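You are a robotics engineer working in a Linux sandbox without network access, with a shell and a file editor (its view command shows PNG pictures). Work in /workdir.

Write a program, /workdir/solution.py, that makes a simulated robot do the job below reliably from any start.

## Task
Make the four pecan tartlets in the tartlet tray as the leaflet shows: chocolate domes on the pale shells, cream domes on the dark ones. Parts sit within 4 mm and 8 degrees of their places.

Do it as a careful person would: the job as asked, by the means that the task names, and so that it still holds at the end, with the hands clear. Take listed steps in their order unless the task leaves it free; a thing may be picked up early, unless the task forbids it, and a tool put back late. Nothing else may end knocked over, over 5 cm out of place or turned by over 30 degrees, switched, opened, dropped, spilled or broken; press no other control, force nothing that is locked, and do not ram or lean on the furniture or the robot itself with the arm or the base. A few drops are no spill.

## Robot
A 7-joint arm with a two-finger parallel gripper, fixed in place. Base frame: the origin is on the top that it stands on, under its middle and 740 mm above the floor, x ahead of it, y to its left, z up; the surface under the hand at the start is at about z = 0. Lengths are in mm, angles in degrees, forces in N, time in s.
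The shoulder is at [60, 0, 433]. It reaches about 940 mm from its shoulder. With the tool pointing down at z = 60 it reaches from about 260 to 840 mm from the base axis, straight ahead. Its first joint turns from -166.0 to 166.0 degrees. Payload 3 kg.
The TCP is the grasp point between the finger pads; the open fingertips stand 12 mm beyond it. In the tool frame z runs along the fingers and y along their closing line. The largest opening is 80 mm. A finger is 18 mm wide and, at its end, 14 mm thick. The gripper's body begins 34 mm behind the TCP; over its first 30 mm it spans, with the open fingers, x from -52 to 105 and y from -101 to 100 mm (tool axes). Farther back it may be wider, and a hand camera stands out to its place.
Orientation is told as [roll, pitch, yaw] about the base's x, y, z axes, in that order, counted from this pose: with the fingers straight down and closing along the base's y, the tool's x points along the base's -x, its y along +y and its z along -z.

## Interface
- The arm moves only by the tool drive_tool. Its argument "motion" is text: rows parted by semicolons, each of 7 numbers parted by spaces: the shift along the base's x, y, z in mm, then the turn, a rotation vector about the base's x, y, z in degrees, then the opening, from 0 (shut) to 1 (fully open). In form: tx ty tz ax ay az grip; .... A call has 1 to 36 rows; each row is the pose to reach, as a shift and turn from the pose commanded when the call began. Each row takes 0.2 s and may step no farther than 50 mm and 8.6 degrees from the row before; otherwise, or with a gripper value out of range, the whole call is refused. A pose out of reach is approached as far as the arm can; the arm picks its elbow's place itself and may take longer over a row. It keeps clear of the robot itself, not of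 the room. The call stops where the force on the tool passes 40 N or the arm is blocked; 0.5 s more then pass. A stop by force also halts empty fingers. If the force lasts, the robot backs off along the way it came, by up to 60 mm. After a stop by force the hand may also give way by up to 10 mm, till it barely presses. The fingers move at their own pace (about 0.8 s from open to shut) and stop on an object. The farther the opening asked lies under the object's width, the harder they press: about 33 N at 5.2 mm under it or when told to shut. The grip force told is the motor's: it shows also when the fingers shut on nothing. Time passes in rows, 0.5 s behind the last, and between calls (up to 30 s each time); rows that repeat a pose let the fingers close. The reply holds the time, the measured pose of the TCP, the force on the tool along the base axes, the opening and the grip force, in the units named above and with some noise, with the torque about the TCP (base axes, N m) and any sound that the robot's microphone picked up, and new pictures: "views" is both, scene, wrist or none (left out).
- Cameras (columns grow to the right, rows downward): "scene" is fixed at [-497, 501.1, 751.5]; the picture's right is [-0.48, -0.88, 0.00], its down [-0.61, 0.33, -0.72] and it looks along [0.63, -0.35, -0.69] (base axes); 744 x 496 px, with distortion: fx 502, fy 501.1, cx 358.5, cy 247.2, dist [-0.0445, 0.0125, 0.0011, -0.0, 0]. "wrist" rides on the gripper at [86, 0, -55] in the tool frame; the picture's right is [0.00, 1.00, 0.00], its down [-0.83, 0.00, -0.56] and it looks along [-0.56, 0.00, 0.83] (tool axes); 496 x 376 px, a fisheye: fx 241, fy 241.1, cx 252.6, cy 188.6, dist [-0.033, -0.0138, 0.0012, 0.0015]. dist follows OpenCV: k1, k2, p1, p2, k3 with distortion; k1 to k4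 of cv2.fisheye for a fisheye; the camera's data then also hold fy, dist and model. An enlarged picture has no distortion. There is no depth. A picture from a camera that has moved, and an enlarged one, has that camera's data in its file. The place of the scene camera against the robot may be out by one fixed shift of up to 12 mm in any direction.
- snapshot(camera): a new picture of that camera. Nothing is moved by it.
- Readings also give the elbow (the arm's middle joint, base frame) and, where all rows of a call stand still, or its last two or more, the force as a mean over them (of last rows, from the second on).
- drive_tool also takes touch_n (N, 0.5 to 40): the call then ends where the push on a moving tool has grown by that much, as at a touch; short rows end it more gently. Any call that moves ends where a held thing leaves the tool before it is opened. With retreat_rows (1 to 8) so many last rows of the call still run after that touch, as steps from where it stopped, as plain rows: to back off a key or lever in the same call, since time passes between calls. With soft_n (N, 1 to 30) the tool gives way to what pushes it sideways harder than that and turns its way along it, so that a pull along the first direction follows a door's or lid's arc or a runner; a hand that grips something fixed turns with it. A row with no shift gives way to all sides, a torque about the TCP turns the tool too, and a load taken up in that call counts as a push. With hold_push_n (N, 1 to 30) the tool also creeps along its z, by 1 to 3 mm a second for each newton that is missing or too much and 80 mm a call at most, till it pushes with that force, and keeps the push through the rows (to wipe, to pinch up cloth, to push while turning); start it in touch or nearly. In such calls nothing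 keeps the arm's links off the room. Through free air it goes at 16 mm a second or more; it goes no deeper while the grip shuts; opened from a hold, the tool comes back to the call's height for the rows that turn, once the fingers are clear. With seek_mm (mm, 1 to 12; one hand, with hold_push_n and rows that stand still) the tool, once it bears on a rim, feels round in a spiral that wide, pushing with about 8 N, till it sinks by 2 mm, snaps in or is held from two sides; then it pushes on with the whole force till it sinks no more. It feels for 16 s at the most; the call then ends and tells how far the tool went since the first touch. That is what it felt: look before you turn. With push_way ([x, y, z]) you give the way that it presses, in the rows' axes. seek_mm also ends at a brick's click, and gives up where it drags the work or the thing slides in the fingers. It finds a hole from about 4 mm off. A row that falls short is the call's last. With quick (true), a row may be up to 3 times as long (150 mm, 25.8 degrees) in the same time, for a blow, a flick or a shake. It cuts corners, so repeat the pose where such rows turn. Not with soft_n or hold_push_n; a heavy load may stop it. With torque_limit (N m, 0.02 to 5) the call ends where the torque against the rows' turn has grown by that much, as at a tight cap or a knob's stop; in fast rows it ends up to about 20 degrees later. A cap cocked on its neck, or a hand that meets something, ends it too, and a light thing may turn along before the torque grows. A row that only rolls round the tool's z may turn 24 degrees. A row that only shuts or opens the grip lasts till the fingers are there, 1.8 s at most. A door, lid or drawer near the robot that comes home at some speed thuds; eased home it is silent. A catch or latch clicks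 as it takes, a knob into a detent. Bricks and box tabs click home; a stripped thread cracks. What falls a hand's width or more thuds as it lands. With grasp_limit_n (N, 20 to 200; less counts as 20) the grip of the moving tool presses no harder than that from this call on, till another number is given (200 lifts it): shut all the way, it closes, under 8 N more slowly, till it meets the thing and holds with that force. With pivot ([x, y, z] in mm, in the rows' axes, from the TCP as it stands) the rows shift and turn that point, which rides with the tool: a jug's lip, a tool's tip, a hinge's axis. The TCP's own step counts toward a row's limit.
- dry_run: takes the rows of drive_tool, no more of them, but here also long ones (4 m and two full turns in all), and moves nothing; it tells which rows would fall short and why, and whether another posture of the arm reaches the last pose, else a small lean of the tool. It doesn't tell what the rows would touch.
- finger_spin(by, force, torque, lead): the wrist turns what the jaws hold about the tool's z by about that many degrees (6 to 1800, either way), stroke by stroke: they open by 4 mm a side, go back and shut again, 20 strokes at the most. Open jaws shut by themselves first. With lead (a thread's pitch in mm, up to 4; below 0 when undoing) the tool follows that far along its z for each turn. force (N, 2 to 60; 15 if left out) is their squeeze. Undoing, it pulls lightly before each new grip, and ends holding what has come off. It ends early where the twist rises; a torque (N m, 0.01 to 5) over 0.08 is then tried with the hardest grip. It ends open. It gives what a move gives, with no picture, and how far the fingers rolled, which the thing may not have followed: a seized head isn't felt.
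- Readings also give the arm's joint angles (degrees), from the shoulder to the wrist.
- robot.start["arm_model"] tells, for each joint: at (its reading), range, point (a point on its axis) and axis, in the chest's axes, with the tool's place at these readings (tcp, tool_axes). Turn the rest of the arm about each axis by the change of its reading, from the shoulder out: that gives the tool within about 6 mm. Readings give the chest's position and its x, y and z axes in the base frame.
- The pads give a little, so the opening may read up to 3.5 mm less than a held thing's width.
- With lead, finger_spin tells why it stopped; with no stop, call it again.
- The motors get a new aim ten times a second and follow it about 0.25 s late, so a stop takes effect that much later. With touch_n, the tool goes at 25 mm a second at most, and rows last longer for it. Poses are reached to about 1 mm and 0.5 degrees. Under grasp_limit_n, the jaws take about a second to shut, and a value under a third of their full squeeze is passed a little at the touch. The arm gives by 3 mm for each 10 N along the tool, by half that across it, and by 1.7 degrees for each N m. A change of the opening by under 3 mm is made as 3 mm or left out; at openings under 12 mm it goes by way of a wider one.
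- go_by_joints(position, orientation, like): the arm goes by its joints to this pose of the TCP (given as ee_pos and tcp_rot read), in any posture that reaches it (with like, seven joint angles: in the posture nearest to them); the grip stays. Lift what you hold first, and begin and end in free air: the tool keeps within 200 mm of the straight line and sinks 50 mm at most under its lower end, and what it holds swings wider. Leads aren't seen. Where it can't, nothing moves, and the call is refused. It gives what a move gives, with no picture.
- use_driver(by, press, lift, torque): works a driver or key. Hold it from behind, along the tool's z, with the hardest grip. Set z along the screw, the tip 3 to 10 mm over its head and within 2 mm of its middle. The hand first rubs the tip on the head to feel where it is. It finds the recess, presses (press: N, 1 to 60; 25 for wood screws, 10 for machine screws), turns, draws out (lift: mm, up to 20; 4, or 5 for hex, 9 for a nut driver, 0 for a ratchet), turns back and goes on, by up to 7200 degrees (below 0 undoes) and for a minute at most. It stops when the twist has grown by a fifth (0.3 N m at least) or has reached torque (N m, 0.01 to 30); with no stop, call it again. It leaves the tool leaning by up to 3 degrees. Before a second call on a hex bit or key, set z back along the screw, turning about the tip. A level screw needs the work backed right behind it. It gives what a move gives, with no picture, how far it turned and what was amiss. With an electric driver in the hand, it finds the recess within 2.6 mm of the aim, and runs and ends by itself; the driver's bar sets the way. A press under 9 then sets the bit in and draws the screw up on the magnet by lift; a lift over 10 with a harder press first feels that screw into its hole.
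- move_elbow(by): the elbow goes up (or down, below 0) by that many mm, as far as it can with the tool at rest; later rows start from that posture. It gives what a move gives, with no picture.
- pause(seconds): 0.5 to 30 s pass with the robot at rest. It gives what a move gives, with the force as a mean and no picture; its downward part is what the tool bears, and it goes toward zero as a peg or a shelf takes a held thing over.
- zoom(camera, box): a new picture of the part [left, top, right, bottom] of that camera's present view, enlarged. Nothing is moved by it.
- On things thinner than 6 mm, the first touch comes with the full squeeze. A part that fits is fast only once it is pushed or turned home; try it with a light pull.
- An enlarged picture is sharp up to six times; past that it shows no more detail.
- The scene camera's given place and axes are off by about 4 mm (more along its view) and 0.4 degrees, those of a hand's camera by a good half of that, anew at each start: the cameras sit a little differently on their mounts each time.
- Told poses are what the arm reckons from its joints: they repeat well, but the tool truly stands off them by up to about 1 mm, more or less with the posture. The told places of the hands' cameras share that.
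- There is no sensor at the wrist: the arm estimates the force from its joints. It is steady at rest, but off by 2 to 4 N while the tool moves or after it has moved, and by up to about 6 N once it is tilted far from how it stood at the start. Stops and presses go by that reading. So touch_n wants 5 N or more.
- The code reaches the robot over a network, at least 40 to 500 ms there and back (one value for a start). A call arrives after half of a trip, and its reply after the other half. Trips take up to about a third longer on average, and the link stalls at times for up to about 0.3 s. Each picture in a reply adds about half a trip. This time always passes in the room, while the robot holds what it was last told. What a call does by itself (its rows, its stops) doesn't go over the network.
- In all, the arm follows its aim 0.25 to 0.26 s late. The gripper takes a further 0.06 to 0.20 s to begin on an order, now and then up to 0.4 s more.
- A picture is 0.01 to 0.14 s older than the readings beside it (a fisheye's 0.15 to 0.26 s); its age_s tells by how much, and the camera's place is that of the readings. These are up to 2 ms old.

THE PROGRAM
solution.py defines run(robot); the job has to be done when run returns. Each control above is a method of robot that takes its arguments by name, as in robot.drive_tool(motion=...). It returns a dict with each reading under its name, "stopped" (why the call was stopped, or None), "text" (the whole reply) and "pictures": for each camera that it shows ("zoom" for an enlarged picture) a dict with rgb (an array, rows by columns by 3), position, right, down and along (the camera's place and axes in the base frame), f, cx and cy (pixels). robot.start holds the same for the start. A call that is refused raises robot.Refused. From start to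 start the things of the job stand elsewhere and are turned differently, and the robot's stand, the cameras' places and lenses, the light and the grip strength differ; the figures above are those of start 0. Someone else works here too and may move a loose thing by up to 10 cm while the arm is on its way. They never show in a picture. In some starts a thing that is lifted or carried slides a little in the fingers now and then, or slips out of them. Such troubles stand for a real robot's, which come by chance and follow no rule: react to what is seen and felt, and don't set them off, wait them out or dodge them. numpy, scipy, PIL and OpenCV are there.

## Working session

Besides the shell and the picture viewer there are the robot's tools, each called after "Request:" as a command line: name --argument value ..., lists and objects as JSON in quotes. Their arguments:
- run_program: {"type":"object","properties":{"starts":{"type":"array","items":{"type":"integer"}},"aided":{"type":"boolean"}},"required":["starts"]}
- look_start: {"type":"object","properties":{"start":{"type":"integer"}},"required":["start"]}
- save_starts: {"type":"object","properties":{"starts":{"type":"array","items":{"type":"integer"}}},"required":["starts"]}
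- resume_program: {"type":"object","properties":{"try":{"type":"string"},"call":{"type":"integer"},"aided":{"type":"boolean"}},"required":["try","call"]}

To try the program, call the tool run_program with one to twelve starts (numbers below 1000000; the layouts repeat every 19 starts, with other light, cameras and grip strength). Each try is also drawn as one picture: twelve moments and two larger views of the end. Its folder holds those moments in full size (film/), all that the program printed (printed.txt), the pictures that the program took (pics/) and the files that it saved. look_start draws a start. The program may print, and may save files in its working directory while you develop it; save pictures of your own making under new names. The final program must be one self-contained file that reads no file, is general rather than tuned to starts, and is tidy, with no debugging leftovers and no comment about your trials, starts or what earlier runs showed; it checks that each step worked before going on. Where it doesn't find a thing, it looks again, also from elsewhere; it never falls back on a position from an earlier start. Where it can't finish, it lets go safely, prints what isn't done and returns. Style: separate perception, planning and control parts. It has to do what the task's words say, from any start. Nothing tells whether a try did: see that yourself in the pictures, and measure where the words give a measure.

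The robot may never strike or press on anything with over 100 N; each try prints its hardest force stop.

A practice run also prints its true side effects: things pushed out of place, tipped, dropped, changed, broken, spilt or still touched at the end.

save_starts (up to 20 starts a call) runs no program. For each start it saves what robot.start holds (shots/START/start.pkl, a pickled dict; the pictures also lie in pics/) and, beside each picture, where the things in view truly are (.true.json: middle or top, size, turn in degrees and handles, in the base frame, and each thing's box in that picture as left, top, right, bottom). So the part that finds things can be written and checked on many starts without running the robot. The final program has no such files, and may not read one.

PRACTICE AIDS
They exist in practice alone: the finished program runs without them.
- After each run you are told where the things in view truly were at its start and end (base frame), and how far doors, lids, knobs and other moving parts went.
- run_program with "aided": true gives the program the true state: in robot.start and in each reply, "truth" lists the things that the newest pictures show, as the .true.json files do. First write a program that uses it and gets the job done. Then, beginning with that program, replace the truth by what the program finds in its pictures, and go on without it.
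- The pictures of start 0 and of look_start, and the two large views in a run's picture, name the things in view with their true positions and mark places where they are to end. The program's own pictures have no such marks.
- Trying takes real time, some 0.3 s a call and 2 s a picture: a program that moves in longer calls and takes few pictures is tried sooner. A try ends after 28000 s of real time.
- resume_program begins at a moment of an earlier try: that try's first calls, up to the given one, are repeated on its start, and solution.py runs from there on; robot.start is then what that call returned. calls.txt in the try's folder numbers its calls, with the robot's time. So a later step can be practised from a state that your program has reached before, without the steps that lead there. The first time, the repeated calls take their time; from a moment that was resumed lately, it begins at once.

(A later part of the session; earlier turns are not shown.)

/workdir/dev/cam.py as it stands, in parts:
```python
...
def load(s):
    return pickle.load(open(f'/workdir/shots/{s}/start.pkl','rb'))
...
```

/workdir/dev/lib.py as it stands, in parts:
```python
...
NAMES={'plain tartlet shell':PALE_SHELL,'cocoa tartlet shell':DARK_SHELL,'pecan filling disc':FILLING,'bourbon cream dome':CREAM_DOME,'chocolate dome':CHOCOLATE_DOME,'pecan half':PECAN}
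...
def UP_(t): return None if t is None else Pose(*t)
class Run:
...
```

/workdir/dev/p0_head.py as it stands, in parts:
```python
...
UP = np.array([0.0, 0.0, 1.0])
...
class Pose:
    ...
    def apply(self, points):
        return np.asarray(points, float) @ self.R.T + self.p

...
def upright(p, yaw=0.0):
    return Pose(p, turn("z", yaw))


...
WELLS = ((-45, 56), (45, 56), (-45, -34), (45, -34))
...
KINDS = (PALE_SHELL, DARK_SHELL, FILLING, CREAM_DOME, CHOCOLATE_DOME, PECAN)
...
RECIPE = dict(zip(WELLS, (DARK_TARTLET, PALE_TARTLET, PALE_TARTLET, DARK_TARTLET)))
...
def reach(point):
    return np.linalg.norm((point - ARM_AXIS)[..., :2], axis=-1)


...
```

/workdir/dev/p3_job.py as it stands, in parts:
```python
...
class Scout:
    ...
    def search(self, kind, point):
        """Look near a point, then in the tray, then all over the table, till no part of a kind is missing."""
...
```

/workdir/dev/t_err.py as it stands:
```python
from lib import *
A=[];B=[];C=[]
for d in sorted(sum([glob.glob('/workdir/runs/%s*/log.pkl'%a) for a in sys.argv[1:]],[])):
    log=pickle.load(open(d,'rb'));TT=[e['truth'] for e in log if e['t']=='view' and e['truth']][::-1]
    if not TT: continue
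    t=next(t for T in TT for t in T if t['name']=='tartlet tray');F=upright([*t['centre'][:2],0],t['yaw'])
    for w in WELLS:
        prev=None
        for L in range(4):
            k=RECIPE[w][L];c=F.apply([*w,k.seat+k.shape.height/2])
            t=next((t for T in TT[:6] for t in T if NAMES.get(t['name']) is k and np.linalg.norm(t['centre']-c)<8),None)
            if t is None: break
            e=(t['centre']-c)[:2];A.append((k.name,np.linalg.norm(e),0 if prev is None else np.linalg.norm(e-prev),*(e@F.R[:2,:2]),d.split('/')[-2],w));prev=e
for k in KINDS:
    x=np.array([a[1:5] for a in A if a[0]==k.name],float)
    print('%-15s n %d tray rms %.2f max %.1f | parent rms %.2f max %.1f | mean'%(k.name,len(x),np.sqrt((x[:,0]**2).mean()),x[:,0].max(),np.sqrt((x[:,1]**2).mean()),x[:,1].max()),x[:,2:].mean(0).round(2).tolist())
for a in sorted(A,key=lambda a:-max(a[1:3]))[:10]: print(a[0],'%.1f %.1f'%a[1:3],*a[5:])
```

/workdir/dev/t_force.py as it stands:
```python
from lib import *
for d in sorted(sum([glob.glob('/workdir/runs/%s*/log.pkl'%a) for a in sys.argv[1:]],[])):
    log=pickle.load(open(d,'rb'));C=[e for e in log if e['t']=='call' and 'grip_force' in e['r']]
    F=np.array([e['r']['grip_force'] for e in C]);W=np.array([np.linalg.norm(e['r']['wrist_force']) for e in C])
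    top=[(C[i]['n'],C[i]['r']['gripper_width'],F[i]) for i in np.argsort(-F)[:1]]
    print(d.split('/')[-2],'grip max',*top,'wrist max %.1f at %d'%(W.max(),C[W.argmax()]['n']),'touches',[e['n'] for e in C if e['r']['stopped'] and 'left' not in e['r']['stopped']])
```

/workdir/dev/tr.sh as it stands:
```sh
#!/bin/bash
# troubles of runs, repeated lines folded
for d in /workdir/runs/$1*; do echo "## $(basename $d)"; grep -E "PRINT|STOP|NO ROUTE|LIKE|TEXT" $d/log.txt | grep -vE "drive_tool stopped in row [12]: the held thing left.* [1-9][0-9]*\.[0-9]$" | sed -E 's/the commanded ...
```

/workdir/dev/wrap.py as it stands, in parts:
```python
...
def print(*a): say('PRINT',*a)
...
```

Request:
run_program --starts '[58,60,61,62,73,74,76,82]' --aided true

```text
start 58: the program ran to its end; ended at 954 s after 615 calls; force stops 0; side effects: none; picture: runs/046_start58/film.png
truly, at the start (base frame, mm): tartlet tray middle [328.0, 4.0, 8.0], turned -130.0 degrees; plain tartlet shell middle [641.0, 268.0, 16.0], turned 43.0 degrees; pecan filling disc middle [808.0, 275.0, 8.0], turned -112.0 degrees; chocolate dome middle [77.0, -459.0, 12.0], turned 165.0 degrees; pecan half middle [153.0, -146.0, 19.0], turned -129.0 degrees; cocoa tartlet shell middle [349.0, 249.0, 10.0], turned 0.0 degrees; pecan filling disc middle [416.0, 353.0, 8.0], turned -152.0 degrees; bourbon cream dome middle [279.0, -237.0, 12.0], turned 28.0 degrees; pecan half middle [102.0, -201.0, 19.0], turned -137.0 degrees; cocoa tartlet shell middle [477.0, 115.0, 16.0], turned -104.0 degrees; pecan filling disc middle [579.0, -13.0, 8.0], turned -148.0 degrees; bourbon cream dome middle [216.0, -297.0, 13.0], turned 92.0 degrees; pecan half middle [52.0, -256.0, 19.0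], turned -129.0 degrees; plain tartlet shell middle [536.0, 224.0, 16.0], turned 38.0 degrees; pecan filling disc middle [600.0, 173.0, 14.0], turned 171.0 degrees; chocolate dome middle [95.0, -341.0, 15.0], turned 57.0 degrees
truly, at the end (base frame, mm): tartlet tray middle [328.0, 4.0, 8.0], turned -130.0 degrees; plain tartlet shell middle [341.0, -66.0, 17.0], turned 135.0 degrees; pecan filling disc middle [401.0, 3.0, 19.0], turned 20.0 degrees; chocolate dome middle [341.0, -66.0, 35.0], turned 18.0 degrees; pecan half middle [272.0, -8.0, 49.0], turned -130.0 degrees; cocoa tartlet shell middle [400.0, 2.0, 17.0], turned 26.0 degrees; pecan filling disc middle [341.0, -65.0, 19.0], turned 19.0 degrees; bourbon cream dome middle [272.0, -8.0, 35.0], turned 168.0 degrees; pecan half middle [331.0, 60.0, 49.0], turned -131.0 degrees; cocoa tartlet shell middle [272.0, -8.0, 17.0], turned -73.0 degrees; pecan filling disc middle [273.0, -8.0, 19.0], turned 47.0 degrees; bourbon cream dome middle [401.0, 3.0, 35.0], turned 150.0 degrees; pecan half middle [342.0, -65.0, 49.0], turned -130.0 degrees; plain tartlet shell middle [331.0, 60.0, 17.0], turned -81.0 degrees; pecan filling disc middle [332.0, 61.0, 19.0], turned 142.0 degrees; chocolate dome middle [333.0, 59.0, 35.0], turned 63.0 degrees
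TRUE 0.5 1.1 0.3 1.2 | 1.3 1.8 1.3 0.6 | 1.3 1.1 2.5 1.2 | 18.1y0 1.5y0 0.3y1 1.2y0
calls 615 real 490 cpu 49 layers [4, 4, 4, 4] troubles 0

start 60: the program ran to its end; ended at 924 s after 628 calls; force stops 0; side effects: none; picture: runs/046_start60/film.png
truly, at the start (base frame, mm): tartlet tray middle [233.0, 141.0, 8.0], turned -95.0 degrees; plain tartlet shell middle [122.0, 634.0, 10.0], turned 52.0 degrees; pecan filling disc middle [365.0, 546.0, 12.0], turned 34.0 degrees; chocolate dome middle [331.0, -128.0, 14.0], turned 166.0 degrees; pecan half middle [185.0, -59.0, 19.0], turned -85.0 degrees; cocoa tartlet shell middle [11.0, 300.0, 10.0], turned -58.0 degrees; pecan filling disc middle [6.0, 407.0, 8.0], turned -153.0 degrees; bourbon cream dome middle [319.0, -31.0, 15.0], turned 97.0 degrees; pecan half middle [186.0, -134.0, 19.0], turned -93.0 degrees; cocoa tartlet shell middle [312.0, 308.0, 16.0], turned 151.0 degrees; pecan filling disc middle [416.0, 316.0, 8.0], turned -167.0 degrees; bourbon cream dome middle [302.0, -319.0, 15.0], turned -51.0 degrees; pecan half middle [187.0, -208.0, 19.0], turned -85.0 degrees; plain tartlet shell middle [270.0, 544.0, 16.0], turned 96.0 degrees; pecan filling disc middle [346.0, 458.0, 14.0], turned 146.0 degrees; chocolate dome middle [195.0, -353.0, 14.0], turned -40.0 degrees
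truly, at the end (base frame, mm): tartlet tray middle [233.0, 141.0, 8.0], turned -95.0 degrees; plain tartlet shell middle [285.0, 91.0, 17.0], turned 138.0 degrees; pecan filling disc middle [294.0, 181.0, 19.0], turned 58.0 degrees; chocolate dome middle [203.0, 190.0, 35.0], turned -148.0 degrees; pecan half middle [197.0, 100.0, 49.0], turned -95.0 degrees; cocoa tartlet shell middle [293.0, 181.0, 17.0], turned -83.0 degrees; pecan filling disc middle [284.0, 92.0, 19.0], turned -88.0 degrees; bourbon cream dome middle [196.0, 100.0, 35.0], turned 84.0 degrees; pecan half middle [203.0, 190.0, 49.0], turned -95.0 degrees; cocoa tartlet shell middle [195.0, 99.0, 17.0], turned -134.0 degrees; pecan filling disc middle [196.0, 100.0, 19.0], turned 24.0 degrees; bourbon cream dome middle [293.0, 182.0, 35.0], turned 133.0 degrees; pecan half middle [285.0, 91.0, 49.0], turned 85.0 degrees; plain tartlet shell middle [202.0, 189.0, 17.0], turned -172.0 degrees; pecan filling disc middle [202.0, 189.0, 19.0], turned -89.0 degrees; chocolate dome middle [285.0, 91.0, 35.0], turned -169.0 degrees
TRUE 0.3 0.3 1.1 0.2 | 1.3 1.1 1.1 1.2 | 1.1 0.3 1.2 1.2 | 18.0y0 0.3y0 1.2y0 2.0y0
calls 628 real 499 cpu 49 layers [4, 4, 4, 4] troubles 0

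start 61: the program ran to its end; ended at 819 s after 694 calls; force stops 0; side effects: none; picture: runs/046_start61/film.png
truly, at the start (base frame, mm): tartlet tray middle [367.0, -36.0, 8.0], turned 45.0 degrees; plain tartlet shell middle [734.0, 104.0, 10.0], turned 41.0 degrees; pecan filling disc middle [331.0, 282.0, 8.0], turned -178.0 degrees; chocolate dome middle [208.0, -413.0, 9.0], turned 143.0 degrees; pecan half middle [192.0, -107.0, 19.0], turned -132.0 degrees; cocoa tartlet shell middle [589.0, 16.0, 10.0], turned -117.0 degrees; pecan filling disc middle [642.0, 344.0, 14.0], turned -96.0 degrees; bourbon cream dome middle [169.0, -333.0, 14.0], turned 130.0 degrees; pecan half middle [139.0, -159.0, 19.0], turned -140.0 degrees; cocoa tartlet shell middle [237.0, 91.0, 10.0], turned 142.0 degrees; pecan filling disc middle [456.0, 277.0, 8.0], turned -46.0 degrees; bourbon cream dome middle [10.0, -393.0, 9.0], turned 157.0 degrees; pecan half middle [85.0, -211.0, 19.0], turned -132.0 degrees; plain tartlet shell middle [733.0, 281.0, 14.0], turned 137.0 degrees; pecan filling disc middle [595.0, 243.0, 14.0], turned -12.0 degrees; chocolate dome middle [242.0, -270.0, 13.0], turned 33.0 degrees
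truly, at the end (base frame, mm): tartlet tray middle [367.0, -36.0, 8.0], turned 45.0 degrees; plain tartlet shell middle [358.0, -91.0, 17.0], turned 126.0 degrees; pecan filling disc middle [297.0, -28.0, 19.0], turned -106.0 degrees; chocolate dome middle [360.0, 37.0, 35.0], turned -157.0 degrees; pecan half middle [296.0, -27.0, 49.0], turned -135.0 degrees; cocoa tartlet shell middle [423.0, -28.0, 17.0], turned -79.0 degrees; pecan filling disc middle [424.0, -28.0, 19.0], turned -149.0 degrees; bourbon cream dome middle [298.0, -28.0, 35.0], turned -14.0 degrees; pecan half middle [358.0, -92.0, 49.0], turned -135.0 degrees; cocoa tartlet shell middle [296.0, -28.0, 17.0], turned 127.0 degrees; pecan filling disc middle [358.0, -91.0, 19.0], turned -48.0 degrees; bourbon cream dome middle [423.0, -29.0, 35.0], turned 177.0 degrees; pecan half middle [360.0, 37.0, 49.0], turned 44.0 degrees; plain tartlet shell middle [359.0, 36.0, 17.0], turned -111.0 degrees; pecan filling disc middle [361.0, 36.0, 19.0], turned 44.0 degrees; chocolate dome middle [358.0, -91.0, 35.0], turned -66.0 degrees
TRUE 0.5 0.6 1.5 0.3 | 1.4 1.9 1.5 1.2 | 2.4 1.8 1.5 0.8 | 1.3y0 1.8y1 1.2y0 -
calls 694 real 487 cpu 59 layers [4, 4, 4, 4] troubles 2

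start 62: the program ran to its end; ended at 909 s after 633 calls; force stops 0; side effects: none; picture: runs/046_start62/film.png
truly, at the start (base frame, mm): tartlet tray middle [239.0, 131.0, 8.0], turned -88.0 degrees; pecan filling disc middle [106.0, 615.0, 12.0], turned 122.0 degrees; chocolate dome middle [231.0, -413.0, 9.0], turned -59.0 degrees; pecan half middle [215.0, -58.0, 19.0], turned -86.0 degrees; cocoa tartlet shell middle [272.0, 314.0, 16.0], turned -108.0 degrees; pecan filling disc middle [240.0, 495.0, 14.0], turned -136.0 degrees; bourbon cream dome middle [322.0, -73.0, 15.0], turned -36.0 degrees; pecan half middle [215.0, -133.0, 19.0], turned -94.0 degrees; pecan filling disc middle [198.0, 622.0, 12.0], turned -7.0 degrees; bourbon cream dome middle [348.0, -144.0, 15.0], turned 85.0 degrees; pecan half middle [215.0, -207.0, 19.0], turned -86.0 degrees; plain tartlet shell middle [259.0, 414.0, 16.0], turned -95.0 degrees; chocolate dome middle [462.0, -216.0, 9.0], turned -76.0 degrees; pecan half middle [215.0, -282.0, 19.0], turned -94.0 degrees; leaflet middle [510.0, 263.0, 133.0], turned -76.0 degrees; garnish board middle [260.0, -170.0, 7.0], turned -90.0 degrees
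truly, at the end (base frame, mm): tartlet tray middle [239.0, 131.0, 8.0], turned -88.0 degrees; plain tartlet shell middle [295.0, 87.0, 17.0], turned -36.0 degrees; pecan filling disc middle [295.0, 87.0, 19.0], turned -142.0 degrees; chocolate dome middle [296.0, 86.0, 35.0], turned -141.0 degrees; pecan half middle [203.0, 175.0, 49.0], turned -88.0 degrees; cocoa tartlet shell middle [205.0, 85.0, 17.0], turned -59.0 degrees; pecan filling disc middle [207.0, 84.0, 19.0], turned -47.0 degrees; bourbon cream dome middle [206.0, 84.0, 35.0], turned -60.0 degrees; pecan half middle [205.0, 84.0, 49.0], turned -89.0 degrees; cocoa tartlet shell middle [294.0, 177.0, 17.0], turned -52.0 degrees; pecan filling disc middle [294.0, 177.0, 19.0], turned 86.0 degrees; bourbon cream dome middle [294.0, 178.0, 35.0], turned 89.0 degrees; pecan half middle [294.0, 177.0, 49.0], turned 92.0 degrees; plain tartlet shell middle [203.0, 175.0, 17.0], turned -150.0 degrees; pecan filling disc middle [204.0, 175.0, 19.0], turned -157.0 degrees; chocolate dome middle [203.0, 174.0, 35.0], turned 136.0 degrees
TRUE 1.1 1.8 0.5 1.6 | 1.1 1.8 0.6 0.9 | 0.6 2.1 0.9 1.0 | 1.1y0 18.1y1 0.5y0 1.8y1
calls 633 real 488 cpu 50 layers [4, 4, 4, 4] troubles 0

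start 73: the program ran to its end; ended at 869 s after 659 calls; force stops 0; side effects: none; picture: runs/046_start73/film.png
truly, at the start (base frame, mm): tartlet tray middle [232.0, 123.0, 8.0], turned -87.0 degrees; plain tartlet shell middle [279.0, 280.0, 16.0], turned 178.0 degrees; chocolate dome middle [360.0, -28.0, 12.0], turned 167.0 degrees; pecan half middle [202.0, -69.0, 19.0], turned -88.0 degrees; pecan filling disc middle [47.0, 573.0, 8.0], turned -153.0 degrees; bourbon cream dome middle [429.0, 9.0, 9.0], turned 17.0 degrees; pecan half middle [200.0, -144.0, 19.0], turned -96.0 degrees; pecan filling disc middle [432.0, 536.0, 8.0], turned 153.0 degrees; bourbon cream dome middle [262.0, -375.0, 12.0], turned 166.0 degrees; pecan half middle [198.0, -218.0, 19.0], turned -88.0 degrees; plain tartlet shell middle [432.0, 657.0, 10.0], turned -102.0 degrees; pecan filling disc middle [429.0, 163.0, 8.0], turned 36.0 degrees; chocolate dome middle [439.0, -178.0, 9.0], turned 118.0 degrees; pecan half middle [196.0, -293.0, 19.0], turned -96.0 degrees; leaflet middle [590.0, 136.0, 133.0], turned -88.0 degrees; garnish board middle [244.0, -182.0, 7.0], turned -92.0 degrees
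truly, at the end (base frame, mm): tartlet tray middle [232.0, 123.0, 8.0], turned -87.0 degrees; plain tartlet shell middle [195.0, 166.0, 17.0], turned -128.0 degrees; pecan filling disc middle [200.0, 76.0, 19.0], turned -17.0 degrees; chocolate dome middle [196.0, 166.0, 35.0], turned 137.0 degrees; pecan half middle [194.0, 167.0, 49.0], turned -87.0 degrees; cocoa tartlet shell middle [286.0, 170.0, 17.0], turned -1.0 degrees; pecan filling disc middle [289.0, 79.0, 19.0], turned -22.0 degrees; bourbon cream dome middle [199.0, 77.0, 35.0], turned -117.0 degrees; pecan half middle [199.0, 77.0, 49.0], turned -87.0 degrees; cocoa tartlet shell middle [198.0, 76.0, 17.0], turned 119.0 degrees; pecan filling disc middle [285.0, 171.0, 19.0], turned 119.0 degrees; bourbon cream dome middle [284.0, 170.0, 35.0], turned -101.0 degrees; pecan half middle [284.0, 169.0, 49.0], turned 93.0 degrees; plain tartlet shell middle [289.0, 80.0, 17.0], turned -38.0 degrees; pecan filling disc middle [196.0, 166.0, 19.0], turned -92.0 degrees; chocolate dome middle [290.0, 80.0, 35.0], turned 65.0 degrees
TRUE 1.0 1.6 0.7 2.4 | 0.6 2.4 0.3 0.5 | 1.8 1.0 0.3 1.6 | 2.4y0 18.1y0 1.9y0 1.6y0
calls 659 real 486 cpu 51 layers [4, 4, 4, 4] troubles 1

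start 74: the program ran to its end; ended at 1001 s after 692 calls; force stops 0; side effects: none; picture: runs/046_start74/film.png
truly, at the start (base frame, mm): tartlet tray middle [222.0, 132.0, 8.0], turned -93.0 degrees; pecan filling disc middle [242.0, 554.0, 14.0], turned 144.0 degrees; chocolate dome middle [255.0, -17.0, 15.0], turned -44.0 degrees; pecan half middle [196.0, -52.0, 19.0], turned -82.0 degrees; pecan filling disc middle [368.0, 420.0, 11.0], turned -133.0 degrees; bourbon cream dome middle [399.0, -91.0, 9.0], turned 122.0 degrees; pecan half middle [201.0, -126.0, 19.0], turned -90.0 degrees; cocoa tartlet shell middle [439.0, 571.0, 10.0], turned 77.0 degrees; pecan filling disc middle [360.0, 692.0, 8.0], turned 166.0 degrees; bourbon cream dome middle [434.0, -208.0, 9.0], turned 43.0 degrees; pecan half middle [206.0, -201.0, 19.0], turned -82.0 degrees; plain tartlet shell middle [258.0, 437.0, 16.0], turned -139.0 degrees; pecan filling disc middle [357.0, 290.0, 13.0], turned -144.0 degrees; chocolate dome middle [126.0, -373.0, 9.0], turned -118.0 degrees; pecan half middle [211.0, -275.0, 19.0], turned -90.0 degrees; leaflet middle [591.0, 232.0, 133.0], turned -95.0 degrees
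truly, at the end (base frame, mm): tartlet tray middle [222.0, 132.0, 8.0], turned -93.0 degrees; plain tartlet shell middle [275.0, 84.0, 17.0], turned -99.0 degrees; pecan filling disc middle [275.0, 83.0, 19.0], turned 63.0 degrees; chocolate dome middle [189.0, 180.0, 35.0], turned -36.0 degrees; pecan half middle [186.0, 89.0, 49.0], turned -93.0 degrees; cocoa tartlet shell middle [185.0, 88.0, 17.0], turned -158.0 degrees; pecan filling disc middle [189.0, 180.0, 19.0], turned -127.0 degrees; bourbon cream dome middle [186.0, 89.0, 35.0], turned -134.0 degrees; pecan half middle [188.0, 179.0, 49.0], turned -94.0 degrees; cocoa tartlet shell middle [280.0, 175.0, 17.0], turned -177.0 degrees; pecan filling disc middle [279.0, 175.0, 19.0], turned -66.0 degrees; bourbon cream dome middle [277.0, 175.0, 35.0], turned -135.0 degrees; pecan half middle [275.0, 84.0, 49.0], turned 88.0 degrees; plain tartlet shell middle [190.0, 179.0, 17.0], turned 161.0 degrees; pecan filling disc middle [186.0, 88.0, 19.0], turned 36.0 degrees; chocolate dome middle [275.0, 84.0, 35.0], turned 94.0 degrees
TRUE 1.0 0.6 0.5 1.1 | 1.6 1.3 1.9 0.9 | 3.4 0.6 1.9 0.3 | - 0.6y1 2.4y1 0.3y0
calls 692 real 520 cpu 55 layers [4, 4, 4, 4] troubles 2

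start 76: the program ran to its end; ended at 847 s after 716 calls; force stops 0; side effects: none; picture: runs/046_start76/film.png
truly, at the start (base frame, mm): tartlet tray middle [256.0, 146.0, 8.0], turned -51.0 degrees; pecan filling disc middle [60.0, 332.0, 14.0], turned 178.0 degrees; chocolate dome middle [381.0, -283.0, 9.0], turned -136.0 degrees; pecan half middle [319.0, -69.0, 19.0], turned -39.0 degrees; cocoa tartlet shell middle [153.0, 541.0, 10.0], turned 39.0 degrees; bourbon cream dome middle [496.0, 90.0, 9.0], turned -2.0 degrees; pecan half middle [374.0, -120.0, 19.0], turned -47.0 degrees; cocoa tartlet shell middle [227.0, 342.0, 10.0], turned 117.0 degrees; bourbon cream dome middle [608.0, -165.0, 15.0], turned 64.0 degrees; pecan half middle [429.0, -171.0, 19.0], turned -39.0 degrees; plain tartlet shell middle [89.0, 479.0, 10.0], turned 74.0 degrees; chocolate dome middle [449.0, -37.0, 15.0], turned -144.0 degrees; pecan half middle [483.0, -222.0, 19.0], turned -47.0 degrees; garnish board middle [432.0, -112.0, 7.0], turned -43.0 degrees
truly, at the end (base frame, mm): tartlet tray middle [256.0, 146.0, 8.0], turned -51.0 degrees; plain tartlet shell middle [328.0, 146.0, 17.0], turned -146.0 degrees; pecan filling disc middle [259.0, 90.0, 19.0], turned 140.0 degrees; chocolate dome middle [328.0, 146.0, 35.0], turned 69.0 degrees; pecan half middle [201.0, 160.0, 49.0], turned -52.0 degrees; cocoa tartlet shell middle [272.0, 217.0, 17.0], turned 130.0 degrees; pecan filling disc middle [328.0, 146.0, 19.0], turned 97.0 degrees; bourbon cream dome middle [271.0, 217.0, 35.0], turned 116.0 degrees; pecan half middle [258.0, 89.0, 49.0], turned -51.0 degrees; cocoa tartlet shell middle [258.0, 90.0, 17.0], turned -5.0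 degrees; pecan filling disc middle [272.0, 218.0, 19.0], turned 67.0 degrees; bourbon cream dome middle [258.0, 91.0, 35.0], turned -100.0 degrees; pecan half middle [272.0, 216.0, 49.0], turned -51.0 degrees; plain tartlet shell middle [200.0, 160.0, 17.0], turned 161.0 degrees; pecan filling disc middle [199.0, 160.0, 19.0], turned 40.0 degrees; chocolate dome middle [201.0, 161.0, 35.0], turned -15.0 degrees
TRUE 1.1 0.3 1.3 0.4 | 2.0 0.3 2.3 1.2 | 0.8 0.3 1.4 1.4 | 0.8y0 18.0y0 0.5y1 0.6y0
calls 716 real 492 cpu 57 layers [4, 4, 4, 4] troubles 5

start 82: the program ran to its end; ended at 963 s after 641 calls; force stops 0; side effects: none; picture: runs/046_start82/film.png
truly, at the start (base frame, mm): tartlet tray middle [272.0, 222.0, 8.0], turned -89.0 degrees; plain tartlet shell middle [160.0, 606.0, 15.0], turned -132.0 degrees; pecan filling disc middle [282.0, 582.0, 14.0], turned 60.0 degrees; chocolate dome middle [335.0, -98.0, 13.0], turned -44.0 degrees; pecan half middle [189.0, 2.0, 19.0], turned -87.0 degrees; cocoa tartlet shell middle [218.0, 391.0, 16.0], turned -81.0 degrees; pecan filling disc middle [146.0, 500.0, 11.0], turned 91.0 degrees; bourbon cream dome middle [262.0, -191.0, 15.0], turned -88.0 degrees; pecan half middle [188.0, -73.0, 19.0], turned -95.0 degrees; cocoa tartlet shell middle [406.0, 629.0, 10.0], turned -104.0 degrees; pecan filling disc middle [347.0, 487.0, 14.0], turned -95.0 degrees; bourbon cream dome middle [134.0, -294.0, 13.0], turned -73.0 degrees; pecan half middle [187.0, -147.0, 19.0], turned -87.0 degrees; plain tartlet shell middle [101.0, 288.0, 10.0], turned -94.0 degrees; pecan filling disc middle [393.0, 721.0, 8.0], turned 41.0 degrees; chocolate dome middle [238.0, -267.0, 15.0], turned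 -180.0 degrees
truly, at the end (base frame, mm): tartlet tray middle [272.0, 222.0, 8.0], turned -89.0 degrees; plain tartlet shell middle [328.0, 177.0, 17.0], turned -104.0 degrees; pecan filling disc middle [329.0, 178.0, 19.0], turned 74.0 degrees; chocolate dome middle [236.0, 266.0, 35.0], turned 129.0 degrees; pecan half middle [237.0, 177.0, 49.0], turned -89.0 degrees; cocoa tartlet shell middle [238.0, 176.0, 17.0], turned -2.0 degrees; pecan filling disc middle [235.0, 266.0, 19.0], turned 117.0 degrees; bourbon cream dome middle [237.0, 177.0, 35.0], turned -2.0 degrees; pecan half middle [236.0, 268.0, 49.0], turned -88.0 degrees; cocoa tartlet shell middle [327.0, 269.0, 17.0], turned 122.0 degrees; pecan filling disc middle [238.0, 177.0, 19.0], turned 22.0 degrees; bourbon cream dome middle [325.0, 269.0, 35.0], turned 163.0 degrees; pecan half middle [327.0, 179.0, 49.0], turned 91.0 degrees; plain tartlet shell middle [236.0, 265.0, 17.0], turned -107.0 degrees; pecan filling disc middle [326.0, 269.0, 19.0], turned -120.0 degrees; chocolate dome middle [327.0, 179.0, 35.0], turned -167.0 degrees
TRUE 1.0 1.3 1.9 0.9 | 1.6 0.2 2.3 1.0 | 2.4 2.0 1.3 1.9 | 17.2y0 2.0y0 2.0y1 1.9y0
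calls 641 real 511 cpu 51 layers [4, 4, 4, 4] troubles 1
```

```bash
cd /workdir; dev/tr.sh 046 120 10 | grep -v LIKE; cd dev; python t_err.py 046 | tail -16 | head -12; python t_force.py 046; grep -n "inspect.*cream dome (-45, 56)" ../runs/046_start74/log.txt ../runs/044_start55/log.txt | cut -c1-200
```

```text
## 046_start58

## 046_start60
[181] STOP drive_tool stopped in row 16: the held thing left the tool; [293.9, 181.3, 33.2] [-0.7, -0.7, 4.8] 1.0
## 046_start61
[432] PRINT a chocolate dome sits 4.5 mm and 0 degrees off its place
[469] PRINT a chocolate dome sits 3.3 mm and 0 degrees off its place
## 046_start62

## 046_start73
[459] STOP go_by_joints the held thing left the tool; [439.6, -115.4, 57.3] [0.2, 0.1, 0.4] 0.0
[463] PRINT a chocolate dome slipped out of the fingers
## 046_start74
[94] PRINT a pale shell is not where it was seen
[395] PRINT a cream dome sits 3.3 mm and 0 degrees off its place
## 046_start76
[123] PRINT a dark shell is not where it was seen
[273] STOP drive_tool stopped in row 5: the held thing left the tool; [-4.7, 404.0, 64.3] [1.2, -0.3, -1.7] 0.0
[275] PRINT a filling disc slipped out of the fingers (+1)
[418] PRINT a cream dome slipped out of the fingers
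[595] PRINT a pecan half sits 3.4 mm and 0 degrees off its place
## 046_start82
[309] PRINT the fingers missed a filling disc
pale shell      n 16 tray rms 1.10 max 1.9 | parent rms 0.00 max 0.0 | mean [0.24, -0.46]
dark shell      n 16 tray rms 1.07 max 2.4 | parent rms 0.00 max 0.0 | mean [0.12, -0.27]
filling disc    n 32 tray rms 1.38 max 2.4 | parent rms 1.19 max 2.2 | mean [-0.01, -0.3]
cream dome      n 16 tray rms 1.64 max 3.4 | parent rms 1.20 max 2.0 | mean [-0.33, -0.66]
chocolate dome  n 16 tray rms 1.43 max 2.5 | parent rms 1.37 max 2.2 | mean [0.1, -0.12]
pecan half      n 24 tray rms 1.47 max 2.4 | parent rms 1.22 max 2.2 | mean [-0.08, -0.48]
cream dome 3.4 2.0 046_start74 (-45, 56)
chocolate dome 2.5 2.2 046_start58 (-45, -34)
pecan half 2.4 1.0 046_start73 (-45, 56)
cream dome 2.4 1.0 046_start82 (-45, 56)
cream dome 2.4 1.0 046_start61 (-45, 56)
dark shell 2.4 0.0 046_start73 (45, -34)
046_start58 grip max (548, 19.2, np.float64(4.3)) wrist max 6.0 at 512 touches []
046_start60 grip max (64, 54.8, np.float64(5.9)) wrist max 7.7 at 522 touches []
046_start61 grip max (627, 19.2, np.float64(4.9)) wrist max 6.4 at 257 touches []
046_start62 grip max (68, 55.5, np.float64(4.6)) wrist max 5.2 at 476 touches []
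046_start73 grip max (553, 31.1, np.float64(4.0)) wrist max 3.8 at 143 touches []
046_start74 grip max (71, 55.5, np.float64(4.2)) wrist max 2.8 at 438 touches []
046_start76 grip max (66, 55.7, np.float64(3.9)) wrist max 4.9 at 546 touches []
046_start82 grip max (509, 31.3, np.float64(3.9)) wrist max 4.0 at 78 touches []
../runs/046_start74/log.txt:161:[529] inspect 1 sup 1.00/1.00 at [277.3 175.2  27.8] tilt 0.1 d 2.1/0.1 err [0.2 0.2 1.8] T 0  off [-0.9 -2.6  1.8]  cream dome (-45, 56) 
../runs/044_start55/log.txt:155:[517] inspect 1 sup 1.00/1.00 at [281.  177.7  27.2] tilt 0.4 d 2.6/0.4 err [-0.1  0.7  1.2] T 0  off [-2.7  1.   1.2]  cream dome (-45, 56) 
```

```bash
cd /workdir/dev && cat > t_f2.py <<'E'
from lib import *
for d,n in (('046_start60',522),('046_start61',257),('046_start58',512)):
    R=Run(d)
    for e in R.log:
        if e['t']=='call' and n-4<=e['n']<=n+3 and 'ee_pos' in e['r']: print(e['n'],e['k'],e['r']['ee_pos'],e['r']['wrist_force'],e['r']['grip_force'],'touch' if 'touch_n' in e['kw'] else '')
    print()
# force change during the set-down slides
A=[]
for d in sorted(glob.glob('/workdir/runs/04[1-6]*/log.pkl')):
    log=[e for e in pickle.load(open(d,'rb')) if e['t']=='call' and 'wrist_force' in e['r']]
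    for a,b,c in zip(log,log[1:],log[2:]):
        if 'touch_n' in b['kw'] and a['r']['grip_force']>0.35: A.append((b['r']['wrist_force'][2]-c['r']['wrist_force'][2],round(b['r']['gripper_width']),d.split('/')[-2],b['n']))
for lo,hi in ((50,60),(44,49),(38,43),(15,35)):
    x=np.array([a[0] for a in A if lo<=a[1]<=hi]);print(lo,len(x),np.percentile(x,[1,10,50,90,99,100]))
print(sorted(A)[-5:])
E
python t_f2.py
```

```text
519 drive_tool [189.0, -133.4, 46.4] [-3.1, 0.0, 6.5] 0.0 
521 drive_tool [189.1, -134.0, 29.6] [-3.2, -0.5, 7.0] 0.0 touch
522 drive_tool [189.1, -134.0, 29.6] [-3.3, -0.4, 7.0] 0.1 
523 drive_tool [189.1, -134.0, 29.5] [-3.1, -0.4, 7.0] 0.0 
524 drive_tool [189.1, -134.0, 29.5] [-3.2, -0.4, 6.9] 0.0 
525 drive_tool [189.1, -134.0, 29.5] [-3.2, -0.5, 7.0] 0.0 

253 pause [562.0, 295.7, 110.6] [-2.5, 0.1, -0.2] 0.1 
256 go_by_joints [592.2, 244.1, 67.3] [-6.0, 1.4, -0.1] 0.1 
257 pause [592.6, 243.5, 67.5] [-5.7, 2.3, 1.8] 0.0 
259 drive_tool [591.9, 243.9, 41.1] [-2.7, 0.5, 2.5] 0.1 

508 drive_tool [102.9, -202.0, 30.0] [1.5, 4.7, 0.0] 0.0 
509 drive_tool [102.9, -202.0, 30.0] [1.5, 4.8, 0.4] 3.2 
510 drive_tool [103.1, -202.0, 56.8] [-0.4, 3.5, -0.6] 3.2 
512 go_by_joints [221.7, -150.8, 55.1] [1.6, 5.7, 1.0] 2.6 
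513 go_by_joints [332.5, 59.5, 78.7] [1.1, 4.4, -1.6] 3.8 
514 pause [332.7, 59.1, 78.7] [1.3, 4.2, -1.8] 3.2 

50 183 [-1.  -0.3 -0.2  0.2  1.4  2.7]
44 180 [-1.6 -0.4 -0.3  0.3  1.   1.6]
38 195 [-1.5 -0.4 -0.2  0.4  1.4  1.9]
15 198 [-1.4 -0.2  0.   0.8  3.3  4. ]
[(2.1, 20, '043_start45', 715), (2.6999999999999997, 56, '046_start60', 182), (3.3, 20, '045_start63', 715), (3.3000000000000003, 19, '041_start21', 582), (3.9999999999999996, 20, '044_start55', 672)]
```

```bash
cd /workdir/dev && cat > t_acc.py <<'E'
from lib import *
import re
A=[]
for d in sorted(sum([glob.glob('/workdir/runs/%s*/log.txt'%a) for a in sys.argv[1:]],[])):
    L=[l for l in open(d) if '] inspect' in l and ' off ' in l]
    last={};first={}
    for l in L:
        m=re.search(r'off \[(.*?)\].*?(pale shell|dark shell|filling disc|cream dome|chocolate dome|pecan half) \((.*?)\)',l)
        key=(m[2],m[3]);o=np.array(m[1].split(),float)[:2];last.setdefault(key,[]).append(o)
    log=pickle.load(open(d.replace('.txt','.pkl'),'rb'));TT=[e['truth'] for e in log if e['t']=='view' and e['truth']][::-1]
    if not TT: continue
    t=next(t for T in TT for t in T if t['name']=='tartlet tray');F=upright([*t['centre'][:2],0],t['yaw'])
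    for w in WELLS:
        for k in RECIPE[w]:
            c=F.apply([*w,k.seat+k.shape.height/2]);t=next((t for T in TT[:6] for t in T if NAMES.get(t['name']) is k and np.linalg.norm(t['centre']-c)<8),None)
            ms=last.get((k.name,'%d, %d'%w))
            if t and ms: A.append((k.name,*((t['centre']-c)[:2]@F.R[:2,:2]),*ms[-1],*ms[0]))
for k in KINDS:
    x=np.array([a[1:] for a in A if a[0]==k.name]);e=x[:,2:4]-x[:,:2];m=np.linalg.norm(x[:,2:4],axis=1);f=np.linalg.norm(x[:,4:6],axis=1)
    print('%-15s n %d meas-true sd'%(k.name,len(x)),e.std(0).round(2).tolist(),'mean',e.mean(0).round(2).tolist(),'max %.1f'%np.linalg.norm(e,axis=1).max(),'| final meas pct',np.percentile(m,[50,90,99]),'first',np.percentile(f,[50,90,99]),'n>2.4: %d'%(m>2.4).sum(),'true max %.1f'%np.linalg.norm(x[:,:2],axis=1).max())
E
python t_acc.py 041 042 043 044 045 046
```

```text
pale shell      n 90 meas-true sd [0.6, 0.62] mean [-0.44, 0.01] max 2.1 | final meas pct [1.  1.5 1.9] first [1.  1.5 1.9] n>2.4: 0 true max 2.3
dark shell      n 90 meas-true sd [0.58, 0.61] mean [-0.31, 0.13] max 2.2 | final meas pct [0.7 1.4 1.8] first [0.7 1.4 1.8] n>2.4: 0 true max 2.4
filling disc    n 180 meas-true sd [0.62, 0.64] mean [-0.44, 0.09] max 2.1 | final meas pct [1.  1.9 2.6] first [1.  1.9 2.6] n>2.4: 3 true max 3.2
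cream dome      n 90 meas-true sd [0.67, 0.63] mean [-0.54, 0.15] max 2.4 | final meas pct [1.3 2.4 2.8] first [1.4 2.6 3.2] n>2.4: 9 true max 3.4
chocolate dome  n 90 meas-true sd [0.75, 0.61] mean [-0.48, 0.04] max 2.0 | final meas pct [1.5 2.4 2.8] first [1.5 2.5 4.6] n>2.4: 9 true max 3.0
pecan half      n 135 meas-true sd [0.61, 0.57] mean [-0.64, 0.07] max 2.0 | final meas pct [1.2 2.2 2.7] first [1.2 2.2 3.3] n>2.4: 7 true max 3.2
```

```bash
cd /workdir && awk -F'[][]' '$2>=278 && $2<=335' runs/046_start82/log.txt | cut -c1-190; echo; awk -F'[][]' '($2>=268 && $2<=312) || ($2>=405 && $2<=425)' runs/046_start76/log.txt | cut -c1-150; grep -ho "a [a-z]* [a-z]* slipped" runs/04[1-6]*/log.txt | sort | uniq -c
```

```text
[280] locate 3 sup 0.95/0.92 at [392.7 721.7   3.2] tilt 0.6 d 2.8/0.6 err [-0.3  0.7  2.6] T 0  
[282] locate 4 sup 0.98/0.99 at [392.8 721.7   3. ] tilt 0.6 d 3.0/0.6 err [-0.2  0.8  2.5] T 0  
[308] GRIP False 47.0>46.7/0.3 45.1>44.8/0.3 44.2>43.7/0.1 43.2>42.9/0.5 42.2>41.9/0.4
[309] PRINT the fingers missed a filling disc
[318] locate 1 sup 1.00/1.00 at [392.  722.1   2.9] tilt 0.7 d 3.2/0.7 err [-1.   1.   2.4] T 0  
[318] == grasps filling disc [392. 722.   0.] 310 [  66   73   -1   58    0   36 -171] lean 12 w 47.3 cost 2.4
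[321] locate 2 sup 0.91/0.82 at [392.5 721.8   1.8] tilt 0.4 d 1.9/0.4 err [-0.4  0.8  1.3] T 0  
[323] locate 3 sup 0.92/0.93 at [392.9 721.8   2. ] tilt 0.2 d 2.0/0.2 err [-0.1  0.8  1.5] T 0  
[329] GRIP True 46.3>46.7/1.7
[331] watch_load 1 sup 0.96/0.96 at [392.7 721.   41.6] tilt 1.0 d 1.1/0.9 err [-0.2 -0.9  1.1] T 0  F1.7
[331] seatings [326.5 270.   11.5] 106 [ 59  30 -10 147   0  12 -26] cost 0.8

[272] GRIP True 46.1>46.5/2.1
[273] STOP drive_tool stopped in row 5: the held thing left the tool; the commanded pose is now t [-4.7, 404.0, 64.3] [1.2, -0.3, -1.7] 0.0
[275] watch_load 1 sup 0.04/0.04 at [ -5.4 406.9  41.2] tilt 0.1 d 0.1/0.1 F0.0
[275] PRINT a filling disc slipped out of the fingers
[284] locate 1 sup 1.00/1.00 at [-169.1  261.1    1.5] tilt 0.8 d 1.6/0.8 err [-0.1  1.   1. ] T 0  
[284] == grasps filling disc [-169.  261.    0.] 40 [ 106   31   16  145   20   27 -159] lean 28 w 47.3 cost 3.1
[288] locate 2 sup 0.98/0.97 at [-168.4  260.8    1.2] tilt 0.6 d 1.4/0.6 err [0.6 0.7 0.7] T 0  
[290] locate 3 sup 0.93/0.81 at [-168.3  260.8    1.2] tilt 1.2 d 1.2/1.2 err [0.6 0.6 0.7] T 0  
[296] GRIP True 46.1>46.3/2.0
[298] watch_load 1 sup 1.00/1.00 at [-168.7  260.4   41.4] tilt 1.0 d 1.8/1.0 err [ 0.3  0.2 -0.1] T 0  F1.9
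[298] seatings [272.  216.9  11.5] 123 [  53   28   -5  149    0   29 -185] cost 0.8
[302] watch_load 1 sup 0.88/0.88 at [272.5 217.8  42.2] tilt 0.7 d 0.3/0.6 err [ 0.4 -0.2  0.7] T 0  F1.8
[303] tray sup 0.94 share 0.14 [256.2 146.6  -0.1] -51.7
[311] tray sup 1.00 share 0.26 [255.8 146.9  -0.3] -51.6
[312] inspect 1 sup 1.00/1.00 at [272.2 218.5  12.9] tilt 0.9 d 2.2/0.9 err [0.3 0.6 1.4] T 0  off [-0.8  1.5  1.4]  filling disc (-45, 56) 
[405] locate 1 sup 1.00/1.00 at [497.3  91.    1.5] tilt 0.6 d 1.6/0.6 err [1.4 1.  1.5] T 0  
[405] == grasps cream dome [497.  91.   0.] 250 [  1  36   3 143 -20  -6 -15] lean 8 w 42 cost 2.5
[408] locate 2 sup 1.00/1.00 at [496.9  91.1   0.3] tilt 0.2 d 0.6/0.2 err [0.8 1.1 0.3] T 0  
[410] locate 3 sup 1.00/1.00 at [496.6  91.1   0.5] tilt 0.1 d 0.5/0.1 err [0.7 1.1 0.5] T 0  
[416] GRIP True 41.0>41.2/1.7
[418] watch_load 1 sup 0.07/0.07 at [496.2  90.9  41.2] tilt 0.2 d 0.1/0.2 F0.1
[418] PRINT a cream dome slipped out of the fingers
      2 a chocolate dome slipped
      1 a cream dome slipped
      1 a dark shell slipped
      6 a filling disc slipped
      7 a pecan half slipped
```

```bash
cd /workdir/dev && cat > t_z.py <<'E'
from lib import *
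A=[]
for d in sorted(glob.glob('/workdir/runs/04[1-6]*/log.pkl')):
    log=pickle.load(open(d,'rb'));last=None
    for e in log:
        if e['t']=='fit' and e['who']=='locate' and e['truth']: last=e
        if e['t']=='fit' and e['who']=='watch_load' and last:
            k={k.name:k for k in KINDS}[last['kind'][0]];p=UP_(last['pose']);t=last['truth']
            A.append((k.name,p.apply(k.shape.height/2*UP)[2]-k.shape.height/2,t['centre'][2]-k.shape.height/2,t.get('tilt') or 0,reach(p.p),p.tilt));last=None
for k in KINDS[:5]:
    x=np.array([a[1:] for a in A if a[0]==k.name])
    for lo,hi in ((-1,1),(5,7)):
        y=x[(x[:,1]>lo)&(x[:,1]<hi)&(x[:,2]<1)]
        if len(y): print('%-15s %d n %d'%(k.name,lo+1,len(y)),np.percentile(y[:,0],[0,5,50,95,100]),'far',np.percentile(y[y[:,3]>650,0],[0,50,100]) if (y[:,3]>650).any() else '')
    y=x[x[:,2]>=1];print('    tilted',len(y),[(round(a,1),b,c,round(e)) for a,b,c,_,e in y[:8].tolist()])
E
python t_z.py
```

```text
pale shell      0 n 45 [0.2 0.3 1.  1.6 1.7] far [0.2 1.  1.7]
pale shell      6 n 37 [5.6 6.1 6.7 7.7 8.3] far [6.4 6.6 6.8]
    tilted 10 [(5.6, 4.5, 10.0, 11), (6.4, 5.5, 13.0, 15), (6.1, 5.5, 15.0, 16), (5.0, 4.5, 10.0, 11), (6.6, 5.5, 13.0, 15), (7.5, 5.5, 15.0, 17), (7.0, 5.5, 13.0, 13), (7.5, 5.5, 15.0, 15)]
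dark shell      0 n 51 [0.  0.4 0.9 1.7 2. ] far [0.7 1.1 2. ]
dark shell      6 n 37 [6.1 6.3 6.9 7.4 7.6] far [6.9 7.  7. ]
    tilted 4 [(6.4, 4.5, 12.0, 11), (3.6, 3.5, 8.0, 8), (5.9, 4.5, 12.0, 13), (4.1, 3.5, 8.0, 8)]
filling disc    0 n 85 [-0.2  0.4  1.1  1.6  2. ] far [-0.2  1.1  2. ]
filling disc    6 n 65 [5.4 6.5 7.  7.5 8.1] far [6.8 7.1 7.5]
    tilted 36 [(5.2, 4.5, 13.0, 12), (5.0, 4.5, 13.0, 14), (5.3, 4.5, 13.0, 13), (4.5, 3.5, 9.0, 10), (4.3, 3.5, 10.0, 11), (5.5, 4.5, 14.0, 14), (4.4, 3.5, 10.0, 10), (6.4, 5.5, 17.0, 17)]
cream dome      0 n 39 [0.1 0.2 0.6 1.2 1.4] far 
cream dome      6 n 34 [5.7 6.  6.5 6.9 6.9] far 
    tilted 18 [(5.8, 5.0, 15.0, 15), (4.7, 4.0, 12.0, 12), (5.5, 5.0, 15.0, 14), (4.7, 4.0, 13.0, 12), (3.6, 3.0, 10.0, 9), (3.3, 3.0, 10.0, 11), (4.3, 4.0, 12.0, 13), (5.9, 5.0, 15.0, 15)]
chocolate dome  0 n 43 [-0.8 -0.5  0.1  0.7  0.8] far 
chocolate dome  6 n 18 [4.9 5.1 5.9 6.8 6.8] far 
    tilted 31 [(5.4, 5.0, 15.0, 8), (5.1, 5.0, 14.0, 7), (3.0, 4.0, 12.0, 4), (3.8, 4.0, 13.0, 16), (3.4, 4.0, 11.0, 11), (3.3, 4.0, 11.0, 12), (4.7, 5.0, 16.0, 17), (2.8, 3.0, 10.0, 8)]
```

```bash
cd /workdir; ls; wc -l dev/p*.py; cat dev/build.sh; cat dev/ed.py
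```

```text
__pycache__
bak
dev
pics
runs
shots
solution.py
start0
view
   343 dev/p0_head.py
   398 dev/p1_see.py
   632 dev/p2_plan.py
   670 dev/p3_job.py
    20 dev/plate.py
  2063 total
#!/bin/bash
cd /workdir
if [ "$1" = final ]; then cat dev/p[0-3]_*.py > solution.py; else cat dev/p[0-3]_*.py dev/wrap.py $1 > solution.py; fi
python -m py_compile solution.py
import re
def sub(f,a,b,cnt=1):
    s=open('/workdir/dev/'+f).read()
    assert s.count(a)>=1,(f,a[:60])
    assert cnt!=1 or s.count(a)==1,(f,'many',a[:60])
    open('/workdir/dev/'+f,'w').write(s.replace(a,b))
def between(f,a,z,b):
    s=open('/workdir/dev/'+f).read();i=s.index(a);j=s.index(z,i+1)
    open('/workdir/dev/'+f,'w').write(s[:i]+b+s[j:])
P0,P1,P2,P3='p0_head.py','p1_see.py','p2_plan.py','p3_job.py'
```

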